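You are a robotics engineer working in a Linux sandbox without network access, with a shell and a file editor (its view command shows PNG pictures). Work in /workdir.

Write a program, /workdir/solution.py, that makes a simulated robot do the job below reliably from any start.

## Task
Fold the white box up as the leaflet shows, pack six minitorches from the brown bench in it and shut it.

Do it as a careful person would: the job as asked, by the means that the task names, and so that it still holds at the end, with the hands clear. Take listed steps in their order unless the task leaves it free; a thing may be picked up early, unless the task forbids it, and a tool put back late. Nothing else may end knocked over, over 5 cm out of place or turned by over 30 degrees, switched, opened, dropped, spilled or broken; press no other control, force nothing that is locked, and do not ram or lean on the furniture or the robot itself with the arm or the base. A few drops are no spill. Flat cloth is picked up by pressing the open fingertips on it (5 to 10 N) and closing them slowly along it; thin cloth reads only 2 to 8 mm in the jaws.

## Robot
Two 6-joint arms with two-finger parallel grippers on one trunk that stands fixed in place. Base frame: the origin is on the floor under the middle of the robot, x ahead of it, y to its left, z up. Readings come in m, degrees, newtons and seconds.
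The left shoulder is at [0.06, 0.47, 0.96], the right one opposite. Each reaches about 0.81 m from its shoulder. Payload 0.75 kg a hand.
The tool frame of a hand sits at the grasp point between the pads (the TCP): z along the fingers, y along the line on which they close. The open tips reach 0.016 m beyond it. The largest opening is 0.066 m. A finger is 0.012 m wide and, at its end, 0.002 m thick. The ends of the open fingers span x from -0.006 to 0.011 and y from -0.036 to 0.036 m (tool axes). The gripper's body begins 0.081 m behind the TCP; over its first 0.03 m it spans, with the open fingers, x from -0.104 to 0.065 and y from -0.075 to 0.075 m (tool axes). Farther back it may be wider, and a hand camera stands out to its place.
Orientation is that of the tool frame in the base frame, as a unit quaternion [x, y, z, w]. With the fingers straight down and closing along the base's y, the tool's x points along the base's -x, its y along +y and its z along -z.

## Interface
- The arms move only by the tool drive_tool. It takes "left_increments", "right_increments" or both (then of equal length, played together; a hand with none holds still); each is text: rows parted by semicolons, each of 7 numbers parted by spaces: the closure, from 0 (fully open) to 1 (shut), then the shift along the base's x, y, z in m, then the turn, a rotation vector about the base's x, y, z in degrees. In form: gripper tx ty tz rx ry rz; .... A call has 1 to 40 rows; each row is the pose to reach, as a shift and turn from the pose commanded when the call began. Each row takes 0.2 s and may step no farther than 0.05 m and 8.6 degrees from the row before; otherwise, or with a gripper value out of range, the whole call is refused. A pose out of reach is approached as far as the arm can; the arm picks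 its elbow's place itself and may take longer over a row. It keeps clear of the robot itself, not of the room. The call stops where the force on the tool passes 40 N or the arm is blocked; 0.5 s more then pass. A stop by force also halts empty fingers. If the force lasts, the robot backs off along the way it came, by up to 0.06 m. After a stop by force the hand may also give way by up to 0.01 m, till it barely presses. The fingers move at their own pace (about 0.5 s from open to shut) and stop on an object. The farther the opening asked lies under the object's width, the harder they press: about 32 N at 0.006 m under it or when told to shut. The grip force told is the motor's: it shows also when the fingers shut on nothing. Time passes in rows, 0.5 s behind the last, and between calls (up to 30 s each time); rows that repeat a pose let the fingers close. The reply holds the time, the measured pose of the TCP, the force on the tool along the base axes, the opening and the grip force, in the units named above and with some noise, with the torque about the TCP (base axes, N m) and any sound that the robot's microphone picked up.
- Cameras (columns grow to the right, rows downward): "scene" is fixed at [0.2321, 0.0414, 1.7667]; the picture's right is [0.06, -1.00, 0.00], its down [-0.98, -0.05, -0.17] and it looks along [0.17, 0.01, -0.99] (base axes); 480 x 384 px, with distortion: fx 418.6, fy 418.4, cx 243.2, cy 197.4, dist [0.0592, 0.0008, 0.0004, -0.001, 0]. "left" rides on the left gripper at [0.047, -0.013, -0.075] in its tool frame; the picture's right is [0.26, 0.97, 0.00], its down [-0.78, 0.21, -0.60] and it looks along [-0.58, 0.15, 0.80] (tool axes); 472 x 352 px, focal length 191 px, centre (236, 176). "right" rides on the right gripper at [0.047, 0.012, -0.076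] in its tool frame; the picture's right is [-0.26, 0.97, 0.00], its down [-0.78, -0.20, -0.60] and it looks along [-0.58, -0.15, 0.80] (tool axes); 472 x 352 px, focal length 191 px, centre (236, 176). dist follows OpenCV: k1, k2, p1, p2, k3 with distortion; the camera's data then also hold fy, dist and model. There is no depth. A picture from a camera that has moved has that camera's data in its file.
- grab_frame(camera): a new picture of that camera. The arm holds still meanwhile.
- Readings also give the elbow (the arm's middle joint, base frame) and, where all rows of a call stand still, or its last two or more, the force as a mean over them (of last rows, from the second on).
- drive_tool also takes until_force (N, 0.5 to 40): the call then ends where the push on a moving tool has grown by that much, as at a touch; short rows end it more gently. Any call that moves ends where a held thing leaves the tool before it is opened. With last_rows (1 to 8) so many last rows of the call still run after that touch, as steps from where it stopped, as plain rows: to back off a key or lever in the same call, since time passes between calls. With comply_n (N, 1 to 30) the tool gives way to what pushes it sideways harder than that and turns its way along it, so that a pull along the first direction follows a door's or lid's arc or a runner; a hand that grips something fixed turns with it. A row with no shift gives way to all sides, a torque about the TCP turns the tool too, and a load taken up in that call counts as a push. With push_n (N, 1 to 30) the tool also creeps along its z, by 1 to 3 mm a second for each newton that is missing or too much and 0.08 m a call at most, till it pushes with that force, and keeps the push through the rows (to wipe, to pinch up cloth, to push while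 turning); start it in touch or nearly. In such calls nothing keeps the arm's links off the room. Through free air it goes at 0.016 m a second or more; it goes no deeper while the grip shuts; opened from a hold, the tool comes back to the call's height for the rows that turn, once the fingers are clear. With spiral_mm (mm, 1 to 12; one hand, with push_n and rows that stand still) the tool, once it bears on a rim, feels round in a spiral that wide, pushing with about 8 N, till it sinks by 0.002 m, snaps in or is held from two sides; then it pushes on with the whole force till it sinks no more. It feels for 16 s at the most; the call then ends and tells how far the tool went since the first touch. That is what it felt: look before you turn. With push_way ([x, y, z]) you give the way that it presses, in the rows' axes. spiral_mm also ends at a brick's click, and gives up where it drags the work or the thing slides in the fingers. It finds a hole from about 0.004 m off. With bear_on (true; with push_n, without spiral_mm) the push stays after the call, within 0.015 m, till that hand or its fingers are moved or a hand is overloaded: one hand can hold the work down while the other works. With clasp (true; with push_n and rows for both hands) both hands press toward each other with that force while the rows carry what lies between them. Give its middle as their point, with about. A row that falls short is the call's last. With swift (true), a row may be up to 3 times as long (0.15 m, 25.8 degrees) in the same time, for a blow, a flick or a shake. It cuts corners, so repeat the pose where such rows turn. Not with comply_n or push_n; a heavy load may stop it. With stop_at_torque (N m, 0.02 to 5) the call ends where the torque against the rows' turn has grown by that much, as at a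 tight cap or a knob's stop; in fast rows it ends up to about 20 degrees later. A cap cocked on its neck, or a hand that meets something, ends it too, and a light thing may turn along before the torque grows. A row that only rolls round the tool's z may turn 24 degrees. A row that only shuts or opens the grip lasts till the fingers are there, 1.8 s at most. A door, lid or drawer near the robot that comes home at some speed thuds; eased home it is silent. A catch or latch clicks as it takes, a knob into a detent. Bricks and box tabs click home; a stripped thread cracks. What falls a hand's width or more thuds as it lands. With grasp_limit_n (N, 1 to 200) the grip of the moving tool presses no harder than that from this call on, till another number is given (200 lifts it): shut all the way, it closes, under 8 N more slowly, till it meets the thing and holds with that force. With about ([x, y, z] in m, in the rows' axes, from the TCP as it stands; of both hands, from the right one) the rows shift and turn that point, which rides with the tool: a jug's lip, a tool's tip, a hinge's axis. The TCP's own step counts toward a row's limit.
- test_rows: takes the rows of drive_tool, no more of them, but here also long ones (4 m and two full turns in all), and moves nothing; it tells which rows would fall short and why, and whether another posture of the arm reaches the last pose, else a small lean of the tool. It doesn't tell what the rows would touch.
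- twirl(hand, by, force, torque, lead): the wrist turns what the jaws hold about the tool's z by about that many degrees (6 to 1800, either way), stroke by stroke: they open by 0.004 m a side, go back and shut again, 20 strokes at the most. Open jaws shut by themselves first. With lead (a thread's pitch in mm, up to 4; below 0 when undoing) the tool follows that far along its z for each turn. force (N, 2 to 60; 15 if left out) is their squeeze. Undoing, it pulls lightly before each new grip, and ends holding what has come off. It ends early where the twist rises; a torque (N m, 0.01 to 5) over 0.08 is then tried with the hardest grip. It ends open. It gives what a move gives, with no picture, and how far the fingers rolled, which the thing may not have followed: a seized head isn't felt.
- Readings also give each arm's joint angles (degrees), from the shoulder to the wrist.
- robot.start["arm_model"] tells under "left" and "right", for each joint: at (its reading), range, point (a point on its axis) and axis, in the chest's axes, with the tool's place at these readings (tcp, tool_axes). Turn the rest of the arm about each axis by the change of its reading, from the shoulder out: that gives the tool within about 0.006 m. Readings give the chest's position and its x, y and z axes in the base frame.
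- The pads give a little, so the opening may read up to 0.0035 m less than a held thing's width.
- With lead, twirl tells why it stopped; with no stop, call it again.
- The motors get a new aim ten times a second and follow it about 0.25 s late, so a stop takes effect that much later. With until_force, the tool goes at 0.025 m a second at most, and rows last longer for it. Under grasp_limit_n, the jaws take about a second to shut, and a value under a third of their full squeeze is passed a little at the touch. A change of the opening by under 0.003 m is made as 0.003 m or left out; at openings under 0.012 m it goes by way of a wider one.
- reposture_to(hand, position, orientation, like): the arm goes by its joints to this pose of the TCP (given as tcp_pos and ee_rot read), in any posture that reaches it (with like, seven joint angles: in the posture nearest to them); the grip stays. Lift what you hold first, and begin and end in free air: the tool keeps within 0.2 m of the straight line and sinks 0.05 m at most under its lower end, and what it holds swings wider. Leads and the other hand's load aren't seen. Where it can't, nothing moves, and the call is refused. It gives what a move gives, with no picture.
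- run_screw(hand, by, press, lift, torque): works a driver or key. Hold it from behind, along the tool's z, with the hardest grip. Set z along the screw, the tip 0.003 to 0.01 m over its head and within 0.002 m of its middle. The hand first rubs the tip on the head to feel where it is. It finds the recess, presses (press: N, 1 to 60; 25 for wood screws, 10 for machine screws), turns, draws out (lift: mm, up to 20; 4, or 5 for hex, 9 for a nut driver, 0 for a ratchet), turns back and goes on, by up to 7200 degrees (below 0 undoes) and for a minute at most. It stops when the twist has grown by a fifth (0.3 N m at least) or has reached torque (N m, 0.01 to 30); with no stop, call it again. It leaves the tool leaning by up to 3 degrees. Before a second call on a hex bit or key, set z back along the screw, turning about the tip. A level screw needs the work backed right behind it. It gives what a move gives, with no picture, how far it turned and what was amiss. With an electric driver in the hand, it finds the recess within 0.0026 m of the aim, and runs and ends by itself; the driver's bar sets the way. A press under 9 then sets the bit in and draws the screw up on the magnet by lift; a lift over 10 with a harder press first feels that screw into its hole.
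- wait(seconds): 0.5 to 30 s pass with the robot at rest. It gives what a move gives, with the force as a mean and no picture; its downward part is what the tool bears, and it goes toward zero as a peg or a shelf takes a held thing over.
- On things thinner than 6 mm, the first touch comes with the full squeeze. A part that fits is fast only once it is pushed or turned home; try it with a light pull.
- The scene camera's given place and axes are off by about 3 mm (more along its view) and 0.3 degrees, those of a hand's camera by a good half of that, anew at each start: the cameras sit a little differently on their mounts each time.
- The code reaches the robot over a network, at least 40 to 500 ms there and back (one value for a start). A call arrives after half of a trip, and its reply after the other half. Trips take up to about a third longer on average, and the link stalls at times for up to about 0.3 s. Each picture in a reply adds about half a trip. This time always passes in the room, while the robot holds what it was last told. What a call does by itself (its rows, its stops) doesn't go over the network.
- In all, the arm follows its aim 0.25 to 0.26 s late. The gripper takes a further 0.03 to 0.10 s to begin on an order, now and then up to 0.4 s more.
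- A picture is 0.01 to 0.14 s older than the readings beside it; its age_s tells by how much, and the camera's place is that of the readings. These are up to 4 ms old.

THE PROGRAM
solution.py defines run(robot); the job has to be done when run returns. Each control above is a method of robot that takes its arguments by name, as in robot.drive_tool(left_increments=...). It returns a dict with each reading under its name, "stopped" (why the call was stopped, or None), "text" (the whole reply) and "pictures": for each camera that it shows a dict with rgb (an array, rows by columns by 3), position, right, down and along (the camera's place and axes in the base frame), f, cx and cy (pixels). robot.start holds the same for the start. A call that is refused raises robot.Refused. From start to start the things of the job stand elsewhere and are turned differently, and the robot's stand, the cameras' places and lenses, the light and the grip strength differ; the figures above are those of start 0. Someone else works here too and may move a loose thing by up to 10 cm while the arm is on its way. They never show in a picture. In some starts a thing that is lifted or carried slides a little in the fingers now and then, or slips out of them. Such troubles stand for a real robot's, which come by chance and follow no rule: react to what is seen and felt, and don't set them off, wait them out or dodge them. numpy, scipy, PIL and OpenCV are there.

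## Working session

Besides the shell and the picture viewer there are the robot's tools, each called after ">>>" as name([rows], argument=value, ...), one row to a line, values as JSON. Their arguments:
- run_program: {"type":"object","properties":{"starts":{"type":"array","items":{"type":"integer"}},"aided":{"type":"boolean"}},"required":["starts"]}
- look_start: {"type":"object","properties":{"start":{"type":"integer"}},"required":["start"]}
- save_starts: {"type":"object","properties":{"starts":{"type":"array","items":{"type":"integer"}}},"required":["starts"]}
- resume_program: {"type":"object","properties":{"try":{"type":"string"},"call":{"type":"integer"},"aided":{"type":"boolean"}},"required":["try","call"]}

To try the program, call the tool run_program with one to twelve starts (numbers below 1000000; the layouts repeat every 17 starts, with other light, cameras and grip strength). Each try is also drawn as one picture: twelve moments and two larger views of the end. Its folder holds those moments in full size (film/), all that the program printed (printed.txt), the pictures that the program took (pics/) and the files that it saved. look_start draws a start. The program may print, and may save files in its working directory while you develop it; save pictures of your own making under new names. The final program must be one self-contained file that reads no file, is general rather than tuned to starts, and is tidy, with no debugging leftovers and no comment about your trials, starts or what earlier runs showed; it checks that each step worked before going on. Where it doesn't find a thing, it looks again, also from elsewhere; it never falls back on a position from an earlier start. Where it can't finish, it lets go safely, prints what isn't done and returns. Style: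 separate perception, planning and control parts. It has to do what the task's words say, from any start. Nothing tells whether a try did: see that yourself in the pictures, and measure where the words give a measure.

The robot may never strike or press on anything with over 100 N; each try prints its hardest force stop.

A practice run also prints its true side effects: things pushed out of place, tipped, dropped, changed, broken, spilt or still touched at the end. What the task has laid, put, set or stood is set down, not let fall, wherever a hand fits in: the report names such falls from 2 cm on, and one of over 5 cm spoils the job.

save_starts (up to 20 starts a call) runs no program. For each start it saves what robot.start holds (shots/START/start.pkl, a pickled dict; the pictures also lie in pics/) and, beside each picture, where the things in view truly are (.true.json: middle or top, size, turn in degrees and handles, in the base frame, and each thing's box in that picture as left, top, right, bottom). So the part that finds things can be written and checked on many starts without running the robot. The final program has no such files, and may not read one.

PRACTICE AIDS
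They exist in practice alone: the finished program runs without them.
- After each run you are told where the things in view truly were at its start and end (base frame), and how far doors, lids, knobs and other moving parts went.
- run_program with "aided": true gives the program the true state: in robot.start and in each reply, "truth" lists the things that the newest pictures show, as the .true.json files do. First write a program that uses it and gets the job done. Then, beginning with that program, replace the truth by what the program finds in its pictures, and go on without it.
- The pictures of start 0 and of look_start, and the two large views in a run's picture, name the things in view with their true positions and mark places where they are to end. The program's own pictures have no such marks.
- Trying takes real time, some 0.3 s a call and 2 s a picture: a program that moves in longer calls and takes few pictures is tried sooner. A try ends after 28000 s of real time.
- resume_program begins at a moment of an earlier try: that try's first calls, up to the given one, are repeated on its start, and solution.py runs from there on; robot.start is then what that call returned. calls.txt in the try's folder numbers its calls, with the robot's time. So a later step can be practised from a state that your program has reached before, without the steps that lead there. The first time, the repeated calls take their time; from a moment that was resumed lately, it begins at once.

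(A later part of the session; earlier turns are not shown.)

```bash
cd /workdir && for s in 27 28 31 50 34 49; do echo "=== $s"; awk '/STEP 14/,0' runs/069_start$s/trace.txt | cut -c1-220 | tail -40; done
```

```text
=== 27
STEP 14 shut the box 1036s
  see#364 right ok 0.62 x2  d(-8 -0 -1) back31 lid4/2 flap70/69 NBE92 NW91/89 FBE92 FW89/89
#365 1052s horn l[  0 332 138] e[ 0  2 -2] g0.0/26 F3 r[ -3 -83  36] e[-3 -2 -3] g20.7/1 F5 | 344 122 741 y1 t0 NS89 front89 ridge87 inner92 NBE91 flap69 lid2 FS89
#366 1061s up l[ 2 78 69] e[ 2 -1  3] g66.0/0 F7 r[ -3 -83  33] e[-3 -3 -6] g20.5/0 F3 | 344 118 741 y1 t0 front89 ridge87 inner92 NBE91 back91 lid36 FW89 FBE91
#368 1065s behind l[ 1 69 60] e[ 1  2 -1] g66.0/0 F4 r[   0 -147  137] e[0 0 1] g63.8/0 F-4 | 344 116 741 y1 t0 ridge87 NBE91 back91 NW89 flap69 lid49 FW89 FBE91
#369 1070s low l[ 1 68 59] e[ 1  0 -1] g66.0/0 F2 r[  0 -80  84] e[0 0 2] g64.0/0 F1 | 344 116 741 y1 t0 front89 ridge87 inner92 NBE91 back91 flap69 lid71 FBE91
#371 1074s pushed l[ 1 68 59] e[ 1  0 -1] g66.0/0 F3 r[ -1 -54  85] e[-1  0  3] g25.3/2 F1 | 343 123 741 y1 t0 front89 ridge87 inner92 NBE89 back86 flap108 lid78 FBE89
#372 1076s in l[ 1 68 59] e[ 1  0 -2] g66.0/0 F3 r[  0 -57  70] e[0 0 2] g23.3/4 F4 | 343 124 741 y1 t0 front89 ridge87 inner92 NBE89 back86 flap107 lid82 FBE89
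#374 1082s pressed l[ 1 68 59] e[ 1  0 -2] g66.0/0 F2 r[ -3 -93  39] e[-3 -5 -7] g52.6/1 F5 | 343 123 741 y0 t0 front89 ridge87 inner92 NBE92 back91 flap89 lid92 FBE92
  see#379 left ok 0.83 x13 [0.72, 0.4, 0.83, 0.38, 0.41] d(-6 -2 0) back88/88 lid58/93 flap70/87 NBE92/91 NW91/89 FBE92 FW89
  see#382 right BAD 0.37 x2  d(-6 -2 0) back88 lid58/93 flap70/87 NBE92 NW91/89 FBE92 FW89/89
  see#382 right BAD 0.39 x2  d(-6 -2 0) back88 lid58/93 flap70/87 NBE92 NW91/89 FBE92 FW89/89
  see#385 left BAD 0.43 x0  d(-6 -2 0) back88/88 lid58/93 flap70 NBE92/91 NW91/89 FBE92/91 FW89/89
  see#385 left BAD 0.44 x0  d(-6 -2 0) back88/88 lid58/93 flap70 NBE92/91 NW91/89 FBE92/91 FW89/89
  see#385 left ok 0.92 x6  d(-15 1 0) back89/88 lid82/93 flap70 NBE92/91 NW91/89 FBE92/91 FW90/89
Not yet done: shut the box.
#387 1131s pressed r[ -3 -92  39] e[-3 -3 -6] g52.4/1 F6 | 343 123 741 y0 t0 NS90 front89 ridge87 inner92 NW89 flap86 lid94 FW89
  see#391 left ok 0.92 x1 [0.92, 0.66, 0.51, 0.4, 0.42] d(-11 -2 0) back88/88 lid92/94 flap69/86 NBE92/91 NW91/89 FBE92 FW90
  see#394 right ok 0.62 x1  d(-11 -2 0) back88 lid93/94 flap69/86 NBE92 NW91/89 FBE92 FW90/89
  see#397 left ok 0.99 x1  d(-10 -2 0) back88/88 lid93/94 flap69 NBE92/91 NW91/89 FBE92/91 FW90/89
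MARK end 397
The end
=== 28
STEP 14 shut the box 973s
  see#384 right ok 0.79 x4  d(-0 5 0) back32 lid3/2 flap72/69 NBE90 NW92/90 FBE91 FW90/89
#385 988s horn l[  1 332 137] e[1 1 0] g0.0/16 F3 r[ -1 -83  34] e[-1 -1 -4] g20.8/1 F5 | 337 113 741 y0 t0 NS89 front89 ridge86 inner93 flap69 FBE91 FS89
#386 996s up l[ 1 78 69] e[ 1 -1  3] g66.0/0 F5 r[ -2 -82  32] e[-2 -2 -6] g20.5/0 F3 | 337 112 741 y0 t0 NBE90 front89 back90 ridge86 inner93 lid36 FW89 FBE91
#388 1000s behind l[ 1 70 60] e[1 3 0] g66.0/0 F4 r[  -1 -146  138] e[-1  1  1] g64.0/0 F-4 | 337 110 741 y0 t0 NBE90 back91 ridge86 NW90 flap69 lid48 FW89 FBE91
#389 1004s low l[ 0 68 60] e[ 0  1 -1] g66.0/0 F2 r[  1 -80  85] e[1 0 3] g64.3/1 F2 | 338 110 741 y0 t0 NBE90 front89 back90 ridge86 inner93 flap69 lid70 FBE91
#391 1007s pushed l[ 1 68 60] e[ 0  1 -1] g66.0/0 F3 r[ -1 -52  87] e[-1  3  5] g25.5/1 F4 | 336 118 741 y0 t0 NBE89 front89 back86 ridge86 inner93 flap111 lid77 FBE89
#392 1010s in l[ 1 68 59] e[ 1  1 -1] g66.0/0 F3 r[ -1 -57  67] e[-1  0 -1] g23.2/1 F5 | 336 118 741 y0 t0 NBE89 front89 back86 ridge86 inner93 flap106 lid84 FBE89
#394 1015s pressed l[ 1 68 59] e[ 1  1 -1] g66.0/0 F4 r[ -3 -91  40] e[-3 -3 -6] g52.7/2 F5 | 336 118 741 y0 t0 NBE93 front89 back90 ridge86 inner93 flap88 lid92 FBE93
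  see#399 left ok 0.73 x1 [0.73, 0.39, 0.73, 0.41, 0.42] d(2 3 -0) back87/87 lid92/93 flap72/87 NBE90/90 NW92/90 FBE91 FW90
  see#402 right BAD 0.48 x5  d(2 3 -0) back87 lid92/93 flap72/87 NBE90 NW92/90 FBE91 FW90/89
  see#402 right ok 0.62 x1  d(-3 5 -0) back88 lid99/93 flap71/87 NBE90 NW92/90 FBE91 FW90/89
  see#405 left ok 0.99 x1  d(-3 4 -0) back88/87 lid99/93 flap71 NBE90/90 NW92/90 FBE91/90 FW90/89
Not yet done: shut the box.
#407 1060s pressed r[ -3 -91  40] e[-3 -3 -5] g53.0/0 F5 | 336 118 741 y0 t0 NS90 front89 ridge86 NW90 inner93 flap85 lid94 FW89
  see#411 left ok 0.72 x2 [0.72, 0.34, 0.31, 0.34, 0.36] d(3 4 0) back87/88 lid92/94 flap71/85 NBE90/90 NW92/90 FBE91 FW90
  see#414 right ok 0.62 x2  d(2 4 0) back88 lid93/94 flap71/85 NBE90 NW92/90 FBE91 FW90/89
  see#417 left ok 0.77 x1  d(2 4 0) back88/88 lid94/94 flap71 NBE90/90 NW92/90 FBE91/90 FW90/89
MARK end 417
The end
=== 31
STEP 14 shut the box 1038s
  see#424 right ok 0.81 x5  d(0 3 0) back31 lid3/1 flap70/69 NBE91 NW89/89 FBE95 FW85/84
#425 1052s horn l[  1 333 134] e[0 0 0] g0.0/20 F2 r[ -1 -84  37] e[-1 -2 -1] g20.5/2 F6 | 335 117 741 y0 t0 NS89 front89 inner93 ridge86 FS89 flap69 FBE92
#426 1060s up l[ 2 78 69] e[ 2 -1  3] g66.1/0 F6 r[ -1 -82  33] e[-1 -3 -5] g20.2/0 F3 | 335 113 741 y0 t0 front89 inner93 ridge86 NBE91 back91 lid34 FW84 FBE92
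#428 1065s behind l[ 2 69 61] e[2 2 1] g66.1/0 F5 r[  -1 -148  137] e[-1 -1  1] g64.1/0 F-5 | 335 111 741 y0 t0 ridge86 NBE91 back91 flap68 NW89 lid47 FW85 FBE92
#429 1069s low l[ 0 68 60] e[ 0  0 -1] g66.1/0 F4 r[  1 -80  86] e[1 1 4] g64.1/0 F3 | 335 111 741 y0 t0 front89 inner93 ridge86 NBE91 back91 flap68 lid70 FBE92
#431 1072s pushed l[ 1 68 60] e[ 1  0 -1] g66.1/0 F4 r[ -2 -54  84] e[-2  0  2] g25.7/1 F5 | 332 119 741 y0 t0 front89 inner93 ridge86 NBE89 back86 flap105 lid78 FBE89
#432 1074s in l[ 1 68 60] e[ 1  1 -1] g66.1/0 F4 r[ -2 -57  68] e[-2  1  0] g23.2/2 F6 | 332 120 741 y0 t0 front89 inner93 ridge86 NBE89 back86 flap106 lid84 FBE89
#434 1080s pressed l[ 1 67 59] e[ 1  0 -1] g66.1/0 F3 r[ -3 -92  39] e[-3 -4 -6] g52.6/1 F5 | 332 119 741 y0 t0 front89 inner93 ridge86 NBE92 back91 flap89 lid91 FBE92
  see#439 left BAD 0.00 x21 [0.0, 0.0, 0.0, 0.0, 0.0] d(3 -2 0) back88/90 lid92/92 flap70/89 NBE91/92 NW89/89 FBE95 FW85
  see#439 left BAD 0.00 x19 [0.0, 0.0, 0.0, 0.0, 0.0] d(3 -2 0) back88/90 lid92/92 flap70/89 NBE91/92 NW89/89 FBE95 FW85
  see#442 right ok 0.63 x2 [0.63, 0.31, 0.29, 0.31, 0.32] d(4 5 0) back91 lid91/92 flap70/89 NBE91 NW89/89 FBE95 FW85/88
  see#445 left ok 0.94 x12  d(1 3 0) back90/90 lid91/92 flap70 NBE91/92 NW89/89 FBE95/92 FW85/88
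MARK end 445
The end
=== 50
STEP 14 shut the box 1020s
  see#395 right BAD 0.47 x4  d(-0 -1 -1) back30 lid5/2 flap69/68 NBE92 NW87/88 FBE92 FW88/88
  see#395 right ok 0.71 x1  d(-0 -2 0) back32 lid5/2 flap69/68 NBE92 NW87/88 FBE92 FW89/88
#396 1034s horn l[  5 333 137] e[-1  0 -1] g0.0/16 F3 r[ -1 -83  37] e[-1 -1 -2] g21.0/1 F5 | 335 121 741 y1 t0 NS89 front89 ridge86 inner93 FS89 flap68 FBE92
#397 1042s up l[ 1 78 69] e[ 1 -2  3] g65.9/0 F5 r[ -1 -82  34] e[-1 -2 -5] g20.6/1 F3 | 335 118 741 y1 t0 NBE91 back91 front89 ridge86 inner93 lid36 FW88 FBE92
#399 1047s behind l[ 2 70 61] e[2 2 0] g65.9/0 F4 r[  -2 -146  139] e[-2  1  3] g63.6/0 F-4 | 335 116 741 y1 t0 NBE91 back91 ridge86 flap68 lid49 NW88 FW88 FBE92
#400 1051s low l[ 0 68 60] e[ 0  0 -1] g65.9/0 F3 r[  0 -81  85] e[0 0 3] g63.6/1 F3 | 335 116 741 y1 t0 NBE91 back90 front89 ridge86 inner93 flap68 lid71 FBE92
#402 1054s pushed l[ 1 68 60] e[ 1  0 -1] g65.9/0 F3 r[ -1 -54  83] e[-1  0  1] g25.4/1 F3 | 333 122 741 y1 t0 NBE89 back86 front89 ridge86 inner93 flap111 lid78 FBE89
#403 1056s in l[ 1 68 60] e[ 1  0 -1] g65.9/0 F3 r[ -1 -57  69] e[-1  0  1] g23.7/3 F5 | 333 123 741 y1 t0 NBE89 back86 front89 ridge86 inner93 flap109 lid83 FBE89
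#405 1062s pressed l[ 1 67 60] e[ 1  0 -1] g65.9/0 F3 r[ -3 -92  40] e[-3 -3 -5] g52.1/0 F4 | 333 122 741 y1 t0 NBE93 back90 front89 ridge86 inner93 flap88 lid92 FBE93
  see#410 left ok 0.89 x3 [0.89, 0.43, 0.64, 0.37, 0.43] d(-4 -2 -1) back90/90 lid92/92 flap69/88 NBE92/92 NW87/88 FBE92 FW89
  see#413 right BAD 0.57 x1  d(-4 -2 -1) back90 lid92/92 flap69/88 NBE92 NW87/88 FBE92 FW89/88
  see#413 right BAD 0.50 x0  d(-4 -2 -1) back90 lid92/92 flap69/88 NBE92 NW87/88 FBE92 FW89/88
  see#416 left ok 1.00 x0  d(-3 -1 -1) back90/90 lid92/92 flap69 NBE92/92 NW87/88 FBE92/92 FW89/88
MARK end 416
The end
=== 34
STEP 14 shut the box 1077s
  see#431 right ok 0.63 x3  d(-1 1 -0) back31 lid3/1 flap71/69 NBE90 NW90/89 FBE90 FW91/90
#432 1092s horn l[ -2 333 132] e[-2 -1 -1] g0.0/23 F3 r[  0 -83  36] e[ 0 -2 -3] g20.3/1 F6 | 337 117 741 y0 t0 NS89 front89 ridge87 inner92 flap69 FBE89 FS89
#433 1100s up l[ 1 77 69] e[ 1 -2  3] g66.0/0 F7 r[ -1 -82  33] e[-1 -3 -6] g20.0/0 F4 | 337 115 741 y0 t0 NBE90 back90 front89 ridge86 inner93 lid37 FBE90 FW90
#435 1104s behind l[ 1 69 60] e[ 1  2 -1] g66.0/0 F6 r[   0 -147  137] e[ 0 -1  1] g64.4/0 F-5 | 338 111 741 y1 t0 NBE90 back90 ridge86 NW89 flap69 lid48 FBE90 FW90
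#436 1108s low l[ 0 68 59] e[ 0  0 -1] g66.0/0 F2 r[  2 -81  86] e[2 0 4] g64.4/0 F3 | 338 111 741 y1 t0 NBE90 back90 front89 ridge86 inner93 flap69 lid70 FBE90
#438 1111s pushed l[ 0 68 59] e[ 0  0 -2] g66.0/0 F3 r[  1 -55  85] e[ 1 -1  3] g25.1/1 F4 | 336 119 741 y0 t0 NBE89 back86 front89 ridge86 inner93 flap107 lid78 FBE89
#439 1113s in l[ 0 68 59] e[ 0  0 -2] g66.0/0 F2 r[  0 -58  69] e[ 0 -1  1] g22.9/4 F4 | 336 120 741 y0 t0 NBE89 back86 front89 ridge86 inner93 flap106 lid83 FBE89
#441 1119s pressed l[ 0 67 59] e[ 0  0 -2] g66.0/0 F2 r[ -2 -93  40] e[-2 -4 -6] g52.1/1 F6 | 336 119 741 y0 t0 NBE92 back90 front89 ridge86 inner93 flap88 lid92 FBE90
  see#446 left ok 0.93 x1 [0.93, 0.33, 0.62, 0.35, 0.35] d(-3 1 -0) back90/90 lid92/93 flap71/88 NBE90/92 NW90/89 FBE90 FW91
  see#449 right ok 0.73 x0  d(-3 1 -0) back90/90 lid92/93 flap71/88 NBE89 NW90/89 FBE90 FW91/89
  see#452 left ok 0.99 x0  d(-3 1 -0) back89/90 lid92/93 flap71/88 NBE90 NW90/89 FBE90/90 FW91/89
MARK end 452
The end
=== 49
STEP 14 shut the box 1209s
  see#439 right BAD 0.57 x4  d(1 -0 -1) back31 lid4/1 flap71/69 NBE92 NW88/88 FBE93 FW89/90
  see#439 right BAD 0.54 x2  d(1 -0 -1) back31 lid4/1 flap71/69 NBE92 NW88/88 FBE93 FW89/90
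  see#440 right ok 0.64 x1  d(1 2 -0) back33 lid4/1 flap71/69 NBE92 NW88/88 FBE93 FW91/90
#441 1227s horn l[  4 331 138] e[1 1 1] g0.0/26 F2 r[ -2 -83  34] e[-2 -1 -5] g20.4/1 F4 | 332 118 741 y0 t0 NS89 front89 ridge87 inner93 flap69 FBE92 FS89
#442 1235s up l[ 2 77 70] e[ 2 -2  4] g66.0/0 F5 r[ -3 -82  32] e[-3 -2 -6] g20.2/1 F3 | 332 117 741 y0 t0 NBE91 front89 back91 ridge86 inner93 lid36 FW90 FBE92
#444 1240s behind l[ 2 70 61] e[2 3 0] g66.0/0 F4 r[  -1 -146  140] e[-1  0  4] g63.6/0 F-4 | 332 117 741 y0 t0 NBE91 back91 ridge86 NW88 flap69 lid50 FW90 FBE92
#445 1245s low l[ 1 68 60] e[1 1 0] g66.0/0 F3 r[  0 -80  86] e[0 1 4] g63.6/0 F2 | 332 117 741 y0 t0 NBE91 front89 back91 ridge86 inner93 flap69 lid70 FBE92
#447 1248s pushed l[ 1 68 60] e[1 1 0] g66.0/0 F4 r[  0 -54  84] e[0 0 2] g25.2/1 F2 | 331 122 741 y0 t0 NBE89 front89 back86 ridge86 inner93 flap108 lid78 FBE89
   #448 SAYS ['stopped in row 6 (right hand): the held thing left the tool; the commanded pose is now the measured one']
#449 1252s in l[ 1 68 59] e[ 1  1 -1] g66.0/0 F5 r[  0 -58  68] e[ 0 -1  0] g23.0/3 F5 | 331 122 741 y0 t0 NBE89 front89 back86 ridge86 inner93 flap105 lid84 FBE89
#451 1258s pressed l[ 0 68 58] e[ 0  1 -3] g66.0/0 F4 r[ -3 -91  40] e[-3 -3 -6] g52.4/0 F3 | 331 122 741 y0 t0 NBE93 front89 back90 ridge86 inner93 flap88 lid92 FBE93
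  see#458 left ok 1.00 x1 [1.0, 0.36, 0.67, 0.37, 0.39] d(-2 1 -0) back89/88 lid92/93 flap71/87 NBE92/91 NW88/88 FBE93 FW91
  see#461 right BAD 0.54 x1  d(-2 1 -0) back89 lid92/93 flap71/87 NBE92 NW88/88 FBE93 FW91/89
  see#461 right BAD 0.54 x0  d(-2 1 -0) back89 lid92/93 flap71/87 NBE92 NW88/88 FBE93 FW91/89
  see#464 left ok 0.99 x0  d(-1 0 -0) back88/88 lid92/93 flap71 NBE92/91 NW88/88 FBE93/91 FW91/89
MARK end 464
The end
```

```bash
cd /workdir && cat src/e_job.py | sed -n 1,420p
```

```text
# ======================================================================================
# The job
# ======================================================================================

PARK = {side: gaze([0.26, 0.52 * sign, 1.05], 0) for side, sign in zip(HANDS, (1, -1))}
OVER_BOX = ("left", gaze([0.29, 0.125, 1.05], 0))
BEFORE_BOX = ("right", gaze([0.32, -0.08, 1.03], 90, 6))
BOX_LOOKOUTS = [("left", gaze([0.29, 0.2, 1.03], 0)), ("scene", None), ("left", gaze([0.38, 0.33, 1.12], -90, 6)), BEFORE_BOX]
TORCH_LOOKOUTS = [("scene", None), ("right", gaze([0.4, -0.25, 1.09], 90, 6)), ("right", gaze([0.32, -0.13, 1.1], 0, 6)),
                  ("left", gaze([0.3, 0.16, 1.08], -45, 6))]
EAR_PLACE, ROLL_PLACE = lying(0.385, 0.23, 0), lying(0.335, 0.12, 0)
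SIDES = ("near side", "far side")
TORCHES = 6
TRIES = 6


class Skills:
    """What all parts of the job share: looking for the box, getting about, letting go and trying again."""

    def __init__(self, rig):
        self.rig, self.belief = rig, rig.belief
        self.poor_views = []

    def box(self):
        return self.belief.box()

    def obstacles(self, side, but=()):
        other = other_hand(side)
        arm = self.rig.arms[other]
        return np.concatenate([rim_points(self.belief.frames(), but),
                               body_points(arm_bodies(arm.chain, arm.q, self.rig.tool(other), arm.gap)[:7])])

    def fly(self, side, end):
        arm = self.rig.arms[side]
        if np.abs(self.rig.solve(side, end.T) - arm.goal).max() > 0.02 or end.gap not in (None, arm.asked_gap):
            self.rig.go(side, *airway(self.belief, side, arm.goal, arm.gap, end, self.obstacles(side)))

    def view_from(self, camera, lookout):
        """A picture from a lookout, with what other hands there are out of the way."""
        for side in HANDS:
            if side != camera:
                self.fly(side, PARK[side])
        if lookout:
            self.fly(camera, lookout)
        return self.rig.picture(camera)

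    def begin(self):
        rig, start = self.rig, self.rig.robot.start
        for side in HANDS:
            self.belief.mounts[side] = find_mount(View(side, start["pictures"][side]))
            rig.anchor(side, PARK[side].T)
        self.belief.place_box(EAR_PLACE)
        lookouts = sorted(BOX_LOOKOUTS, key=lambda lookout: lookout[0] != "scene")
        if not any(self.belief.search(self.view_from(*lookout), 180) for lookout in lookouts):
            raise Trouble("the box is not to be seen")
        self.belief.follow(self.view_from(*BEFORE_BOX))
        self.survey()

    def survey(self):
        """Find the box, from one lookout after another; gives the picture that showed it."""
        rig, belief = self.rig, self.belief
        for lookout in BOX_LOOKOUTS * 2:
            view = self.view_from(*lookout)
            if belief.follow(view) or belief.search(view, 60):
                return view
        raise Trouble("the box is not to be seen")

    def sight(self, side):
        """Make sure with a hand's camera of where the box is; from a view that has failed before, the last survey counts."""
        rig, q = self.rig, self.rig.arms[side].q
        if any(self.belief.follow(rig.picture(side)) for _ in range(2)):
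            return
        if not any(np.abs(q - poor).max() < 0.15 for poor in self.poor_views):
            self.poor_views.append(q)
            raise Trouble("the box is not where it was")

    def approach(self, side, way):
        """Fly to the first of the stations that way() gives and look; gives the stations as they then are."""
        for _ in range(3):
            first = way()[0]
            self.fly(side, first)
            self.sight(side)
            stations = way()
            if np.linalg.norm((stations[0].T - first.T)[:3, 3]) < 0.012:
                break
        return stations

    def check_grip(self, side, what, least=1.0, most=7.0):
        if not least < self.rig.arms[side].gap / MM < most:
            raise Trouble("the %s hand does not hold the %s" % (side, what))

    def grasp(self, side, stations, what, least=1.0, most=7.0, limit=200):
        """Go to a grip and make sure of it; fingers that have stopped short on slanting card are shut anew."""
        rig = self.rig
        rig.go(side, *stations, grasp_limit_n=limit)
        for _ in range(2):
            if rig.squeeze(side) < 10:
                self.tell("slack")  #dev
                rig.go(side, drawn_back(stations[-1], 0, rig.arms[side].gap / MM + 5), stations[-1])
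        self.tell("took " + what)  #dev
        self.check_grip(side, what, least, most)

    def release(self, side, gap=30, away=80):
        """Ease off, open and draw the hand back along its fingers."""
        here = Station(self.rig.aimed(side))
        self.rig.go(side, here, drawn_back(here, 0, gap), drawn_back(here, away))
        self.belief.loosen_box(3 * MM)

    def back_off(self):
        """Let go of everything, whatever the hands were at."""
        for side in HANDS[::-1]:
            for away in (70, 30, 0) if self.rig.tool(side)[2, 3] < BENCH + 0.25 else ():
                try:
                    self.release(side, min(self.rig.arms[side].gap / MM + 18, 66), away)
                    break
                except self.rig.troubles:
                    continue
        self.belief.loosen_box(0.01)

    def carry_out(self, what, act, is_done):
        """Do a step and check it; after a mishap, let go, look and try again."""
        for _ in range(TRIES):
            try:
                act()
                self.survey()
                if is_done():
                    return
                print("Not yet done: %s." % what)
            except self.rig.troubles as trouble:
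                print("A mishap (%s): %s." % (what, trouble))
                self.back_off()
                self.survey()
        raise Trouble("it did not work in %d tries" % TRIES)

    def take_side(self, names, places, goal):
        """Take a side wall with the left hand, so that it can go on to the goal; gives that grip, by the box's pose."""
        name, along, flip = choose(self.belief, "left", list(itertools.product(names, places, (1, -1))),
                                   lambda option: [wall_grip(box, *option) for box in (self.box(), goal)], self.obstacles("left"),
                                   lambda option: 0.5 * wall_grip(goal, *option).T[1, 0])

        def grip(box, **how):
            return wall_grip(box, name, along, flip, **how)

        def way():
            box = self.box()
            out = box[:3, :3] @ PANELS[name].outward * np.clip((90 - self.belief.angle(name)) / 2, 0, 12)
            gap = 30 + 2.2 * np.linalg.norm(out)
            return [shifted(grip(box), out + 70 * UP, gap), shifted(grip(box), out), grip(box, gap=14), grip(box, gap=0, dwell=3)]

        self.grasp("left", self.approach("left", way), name)
        return grip

    def bring_box(self, goal):
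        """Slide the box to where the work on it is within reach, unless it is there."""
        for _ in range(3):
            off = inverse(goal) @ self.box()
            if np.linalg.norm(off[:2, 3]) < 0.014 and abs(heading(off)) < np.radians(5):
                return
            grip = self.take_side([name for name in SIDES if self.belief.angle(name) > 50], (0, 35, -35), goal)
            self.rig.go("left", raised(grip(self.box()).T, 2), raised(grip(goal).T, 2, step=15), grip(goal, dwell=1))
            self.belief.place_box(goal, 8 * MM)
            self.release("left", 36)
            self.survey()


class Folding(Skills):
    """The steps of the leaflet, up to the open box."""

    EARS = {"front": (126, 114, 140, 78), "back": (130, 123, 165, 89)}
    ROLLED = {"front": 89.7, "ridge": 89.7, "inner": 89.7}
    CURLED = {"front": 50, "ridge": 54, "inner": 39}

    def __init__(self, rig):
        super().__init__(rig)
        self.is_curled, self.rolls = False, 0

    # ---- side walls

    def flat_sides(self):
        return [name for name in SIDES if self.belief.angle(name) < 56]

    def plan_lever(self, names):
        levers = [Lever(*option) for option in itertools.product(names, (-30, 0, 30, 55), (0, -12, 12, -24, 24), (1, -1))]
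        return choose(self.belief, "left", levers, lambda lever: lever.extremes(self.box()), self.obstacles("left"),
                      lambda lever: abs(lever.tilt) / 30 + 10 * (lever.name == "far side"))

    def stroke(self, lever, rest):
        """Pinch a wall's edge and lean with it; gives False, with the pinch kept, where the edge slides up by itself."""
        rig, flat, span = self.rig, rest < 8, lever.span(rest)
        rig.go("left", lever.at_edge(self.box(), rest, 5, 14), lever.at_edge(self.box(), rest, 5, 4, step=5))
        rig.settle("left")
        if flat:
            rig.go("left", lever.at_edge(self.box(), rest, 5, 0, 3, step=3), lever.at_edge(self.box(), rest, -3.5, 0, 3, step=3))
            self.belief.shift_box(-3.5 * MM * (self.box() @ lever.local)[:3, 0])
        box, lean = self.box(), lever.level() if flat else 1
        rig.go("left", lever.at(box, lean, span + 5 * (not flat), 20, step=3), lever.at(box, lean, span - 2, 20, gap=span - 11, dwell=3),
               grasp_limit_n=9)
        self.tell("pinched")  #dev
        if rest > 22 and rig.squeeze("left") < 5:
            return False
        press = 20 + np.clip(0.8 * (22 - rig.force("left")[2]), -3, 10)
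        gap = rig.arms["left"].gap / MM
        leans = np.r_[lean, lean + 1.5, np.linspace(lean + 4, lever.STROKE, 9)]
        way = [lever.at(box, degrees, gap - 0.3 * k, press, inset=lever.INSET - (span - 2 - gap).clip(0, 5), gap=max(span - 14.3 - 3.3 * k, 5))
               for k, degrees in enumerate(leans)]
        way[-1].dwell = 20
        rig.go("left", *way, unbroken=True)
        self.tell("stroke")  #dev
        gap = max(rig.arms["left"].gap / MM + 4, 30)
        rig.go("left", lever.at(box, 24, gap, 8), lever.at(box, 24, gap, height=5), lever.at(box, 20, 66, height=8),
               lever.at(box, 0, 66, height=45))
        self.belief.loosen_box(4 * MM)
        return True

    def crease(self, name):
        """Fold a flat side wall up and past upright, so that it stays up; ends holding it."""
        rig, belief = self.rig, self.belief
        for _ in range(8):
            lever = self.plan_lever([name])
            self.approach("left", lambda: [raised(lever.at_edge(self.box(), 0, 5, 75).T, 0, 66)])
            rest = max(belief.angle(name), 0)
            belief.suspect(*[{name: degrees} for degrees in (20, 0, 40, 62)])
            if self.stroke(lever, rest):
                continue
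            box = self.box()
            rig.go("left", lever.at(box, 0, lever.span(rest) - 13, 12), lever.at(box, 0, 8, 9, inset=2),
                   lever.at(box, 0, 3, 5, inset=1.5, gap=0, dwell=3), grasp_limit_n=200)
            self.tell("closed")  #dev
            if 1.2 * MM < rig.arms["left"].gap < 7 * MM:
                rig.go("left", lever.at(box, 34, 3, 4, 0.5, 2, gap=0, dwell=20))
                self.tell("overbent")  #dev
                belief.expect({name: 67}, 4)
                return lever
            self.leave_side(lever)
        raise Trouble("the %s does not come up" % name)

    def leave_side(self, lever):
        box = self.box()
        self.rig.go("left", lever.at(box, 0, 3, 0, 0.5, 1.5, gap=0), lever.at(box, 0, 12, 0, 3, 2), lever.at(box, 0, 34, 0, 6, 2),
                    lever.at(box, 0, 40, 0, 25, 4), lever.at(box, 0, 40, 0, 80, 4))
        self.belief.loosen_box(3 * MM)

    def fold_sides(self):
        """The first wall is folded where the box lies; by it the box is taken to where the next one is within reach."""
        def place(flat):
            return pose([0.02 * (flat == ["near side"]), 0, 0]) @ EAR_PLACE

        for _ in self.flat_sides():
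            flat = self.flat_sides()
            if len(flat) == 1:
                self.bring_box(place(flat))
            lever = self.crease(self.plan_lever(flat).name)
            start, goal = self.box(), place(self.flat_sides())
            self.rig.go("left", lever.at(start, 0, 3, 0, 0.5, 1.5, gap=0), lever.at(start, 0, 3, 0, 3, 1.5, gap=0),
                        lever.at(goal, 0, 3, 0, 3, 1.5, gap=0, step=15), lever.at(goal, 0, 3, 0, 0.5, 1.5, gap=0, dwell=1))
            self.belief.place_box(goal, 5 * MM)
            self.leave_side(lever)
            self.survey()

    # ---- ears

    def hold_down(self, spot, R):
        """Stations that press shut fingers on the card."""
        drop = -((np.vstack([finger_corners(0, sign) for sign in (1, -1)]) - TIP) @ R.T)[:, 2].min() / MM
        return [station(self.box(), (*spot, TOP + drop + height), R, gap=gap, push=DOWN * press, step=step)
                for height, gap, press, step in ((100, 66, 0, 30), (25, 0, 0, 15), (10, 0, 0, 8), (0, 0, 0, 5), (0, 0, 12, 5))]

    def ear_way(self, name, flip):
        """Stations that take an ear by its top, turn it in past square and leave it."""
        box, (sx, sy) = self.box(), np.sign(PANELS[name].outline[0])
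        height, along, most, rest = self.EARS[name.split()[1]]
        now, out = int(max(self.belief.angle(name), 0)), sx * box[:3, 0]

        def at(degrees, **how):
            frame = unfold({PANELS[name].parent: 90, name: degrees}, box)[name]
            return pinching(frame, (sx * height, sy * along), (-sx, 0), flip, **how)

        return ([shifted(at(now), 12 * out + 70 * UP, 56), shifted(at(now), 12 * out), at(now, gap=14), at(now, gap=0, dwell=3)],
                [at(degrees) for degrees in range(now + 20, most, 20)] + [at(most, dwell=12)],
                [*[at(degrees) for degrees in range(most - 20, rest + 10, -20)], at(rest + 4), shifted(at(rest + 2), 2 * out, 26),
                 shifted(at(rest + 2), 6 * out + 60 * UP)])

    def fold_ear(self, name):
        rig, belief = self.rig, self.belief
        self.bring_box(EAR_PLACE)
        flip = max((1, -1), key=lambda flip: room_along(belief.chains["left"], sum(self.ear_way(name, flip), [])))
        swept = body_points([body for s in self.ear_way(name, flip)[1] for body in hand_bodies(s.T, 0)])
        spot = (65 if name.startswith("near") else -60, -172)
        R = choose(belief, "right", [hand_axes(0, *option) for option in itertools.product((-12, 0, 12), (28, 35), (1, -1))],
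                   lambda R: self.hold_down(spot, R)[-1:], swept)
        self.fly("right", self.hold_down(spot, R)[0])
        belief.observe(rig.picture("right"))
        take = self.approach("left", lambda: self.ear_way(name, flip)[0])
        rig.go("right", *self.hold_down(spot, R))
        self.tell("held")  #dev
        self.grasp("left", take, name, limit=20)
        _, bend, leave = self.ear_way(name, flip)
        belief.suspect(*[{name: degrees} for degrees in (0, 30, 55, 80)])
        rig.go("left", *bend)
        self.tell("bent")  #dev
        self.check_grip("left", name)
        rig.go("left", *leave)
        belief.expect({name: self.EARS[name.split()[1]][-1]}, 4)
        self.release("right", None, 60)

    # ---- front wall

    def is_rolled(self):
        return self.belief.angle("front") > 80 and (self.rig.clicks > 0 or self.rolls > 1)

    def hold_for_front(self, place):
        """The left hand takes the far wall of the box at a place; gives that grip, and how the right hand is to work."""
        self.bring_box(place)
        grip = self.take_side(["far side"], [35], ROLL_PLACE)
        rollers = [Roller(*option) for option in itertools.product((-10, 5, 20), (-8, -16, -24), (1, -1))]
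        walls = rim_points(unfold({"near side": 90, "far side": 90, **self.ROLLED}, ROLL_PLACE))
        return grip, choose(self.belief, "right", rollers, lambda roller: roller.extremes(self.box(), ROLL_PLACE),
                            np.vstack([walls, body_points(hand_bodies(grip(ROLL_PLACE).T, 0))]), lambda roller: abs(roller.tilt) / 60)

    def raise_front(self):
        """Tip the box to get a finger under the inner wall, take it along to where that is rolled, and crease the front wall."""
        rig, (grip, roller) = self.rig, self.hold_for_front(EAR_PLACE)
        start, goal = self.box(), ROLL_PLACE
        self.fly("right", roller.under(start, 0, 0, 22, (0, -25, 50)))
        rig.move(left=[grip(tipped(start, 22), step=12)], right=[roller.under(start, 0, 0, 22, (0, -25, -5))])
        self.tell("lifted")  #dev
        self.check_grip("left", "far side")
        self.belief.suspect(*[{"front": front} for front in (40, 20, 0)])
        rig.go("right", roller.under(start, 0, 0, 22, (0, 0, -5), step=8), roller.under(start, 7, 6, 22, force=1, step=8))
        steps = ((start, 16, 10, 15), (start, 26, 13, 8), (start, 36, 15, 1), (goal, 36, 15, 1))
        rig.duet([grip(tipped(box, tip), step=12, push=-1.5 * box[:3, 1]) for box, _, _, tip in steps],
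                 [roller.under(box, front, curl, tip, force=2, step=12) for box, front, curl, tip in steps])
        rig.go("left", grip(goal, push=[0, -2, 0]), grip(goal, push=[0, -2, -14]))
        self.belief.place_box(goal, 0.01)
        self.tell("raised")  #dev
        self.check_grip("left", "far side")
        rig.go("right", *[roller.over(goal, *at) for at in roller.SWEEP[:3]], roller.over(goal, *roller.SWEEP[2], dwell=8))
        self.tell("creased")  #dev
        rig.go("right", roller.over(goal, *roller.SWEEP[0]), roller.under(goal, 28, 10), roller.under(goal, 28, 10, shift=(0, -40, 25)))
        self.release("left")
        self.belief.follow(self.view_from(*BEFORE_BOX))

    def roll_front(self):
        """Swing the front wall up and the inner wall over the ears; from an earlier try it is curled already."""
        if not self.is_rolled():
            rig, (grip, roller) = self.rig, self.hold_for_front(ROLL_PLACE)
            box, below = self.box(), min(self.belief.angle("front") - 10, 36)
            rig.go("left", grip(box, push=[0, -2, -14]))
            if self.is_curled:
                way = [roller.over(box, front, 80, 105 - front, 42, 2) for front in (40, 52, 65, 78, 91)]
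                way.insert(0, drawn_back(way[0], 40, 42))
            else:
                way = [roller.under(box, below, 8, shift=(0, -40, 15)), roller.under(box, below, 8, step=12),
                       roller.under(box, 38, 15, force=2, step=12), *[roller.over(box, *at) for at in roller.SWEEP]]
            self.fly("right", way[0])
            self.is_curled = True
            self.belief.suspect(self.CURLED, {**self.CURLED, "inner": 8}, self.ROLLED)
            rig.go("right", *way[1:])
            self.tell("swept")  #dev
            self.lower_inner_wall(roller)
            self.seat_tabs(roller)

    def lower_inner_wall(self, roller):
        """A bobbing finger lets the ears spring home under the ridge; a rocking pinch eases the tabs across the floor."""
        rig, box = self.rig, self.box()
        for _ in range(4):
            rig.go("right", *[roller.over(box, 91, curl, 12, 50, force, dwell=1) for curl, force in ((100, 4), (85, 2)) * 8])
            self.tell("dithered")  #dev
            rig.go("right", roller.fork(box, 36, 46, -94, 8, 3), roller.fork(box, 24, 43, -93, 6, 4, dwell=3))
            self.tell("astride")  #dev
            if rig.error("right")[2] < 9 * MM:
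                break
        else:
            raise Trouble("the inner wall is jammed on an ear")
        rig.go("right", roller.fork(box, 14, 42, -92, 4, 3), roller.fork(box, 6, 42, -91, 4, 2, dwell=2))
        rig.go("right", *[roller.fork(box, 6, gap, -88.5, 3, dwell=1) for gap in (32, 22, 14)], roller.pinch(box, 6, 3, dwell=3),
               grasp_limit_n=200)
        self.tell("pinched")  #dev
        for _ in range(5):
            if rig.arms["right"].gap < 12.5 * MM:
                break
            rig.go("right", roller.pinch(box, 6, 14, dwell=2), roller.pinch(box, 6, 2, dwell=2))
            self.tell("rocked")  #dev
        self.check_grip("right", "rolled wall", 6, 15)

    def seat_tabs(self, roller):
        """With the box set free, the pinch closes fully; sliding down, it drags the tabs into their slots."""
        rig, box = self.rig, self.box()
        self.release("left")
        rig.go("right", roller.pinch(box, 6, 0, 12, dwell=1), roller.pinch(box, 6, dwell=2))
        self.tell("home")  #dev
        rig.go("right", roller.pinch(box, 6, dwell=2), roller.pinch(box, 6, 0, 24, dwell=4), grasp_limit_n=12)
        self.tell("slid")  #dev
        rig.go("right", roller.pinch(box, 6, dwell=1), grasp_limit_n=200)
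        self.belief.shift_box(box[:3, 1] * np.clip(rig.error("right") @ box[:3, 1], -4 * MM, 4 * MM))
        self.release("right", 30, 70)
        self.tell("let go")  #dev
        self.press_ridge()
        self.tell("pressed")  #dev
        self.rolls += 1
        self.belief.expect({name: 89.7 for name in (*SIDES, "near front ear", "far front ear")}, 5)
        self.belief.suspect(self.ROLLED, self.CURLED)

    def press_ridge(self):
        rig, box = self.rig, self.box()

        def way(option):
            return [station(box, (0, -81, height), hand_axes(0, *option), gap=0, push=DOWN * press, step=step, dwell=dwell)
                    for height, press, step, dwell in ((80, 0, SWING, 0), (62, 0, 8, 0), (53, 22, 4, 10), (53, 0, 4, 0), (80, 0, 30, 0))]

        stations = way(choose(self.belief, "right", list(itertools.product((8, 16, 24, 32), (0,), (1, -1))), way, self.obstacles("right"),
                              lambda option: option[0] / 30))
        rig.go("right", *stations[:2])
        rig.settle("right")
        rig.go("right", *stations[2:])

    # ---- lid, wings and flap
```

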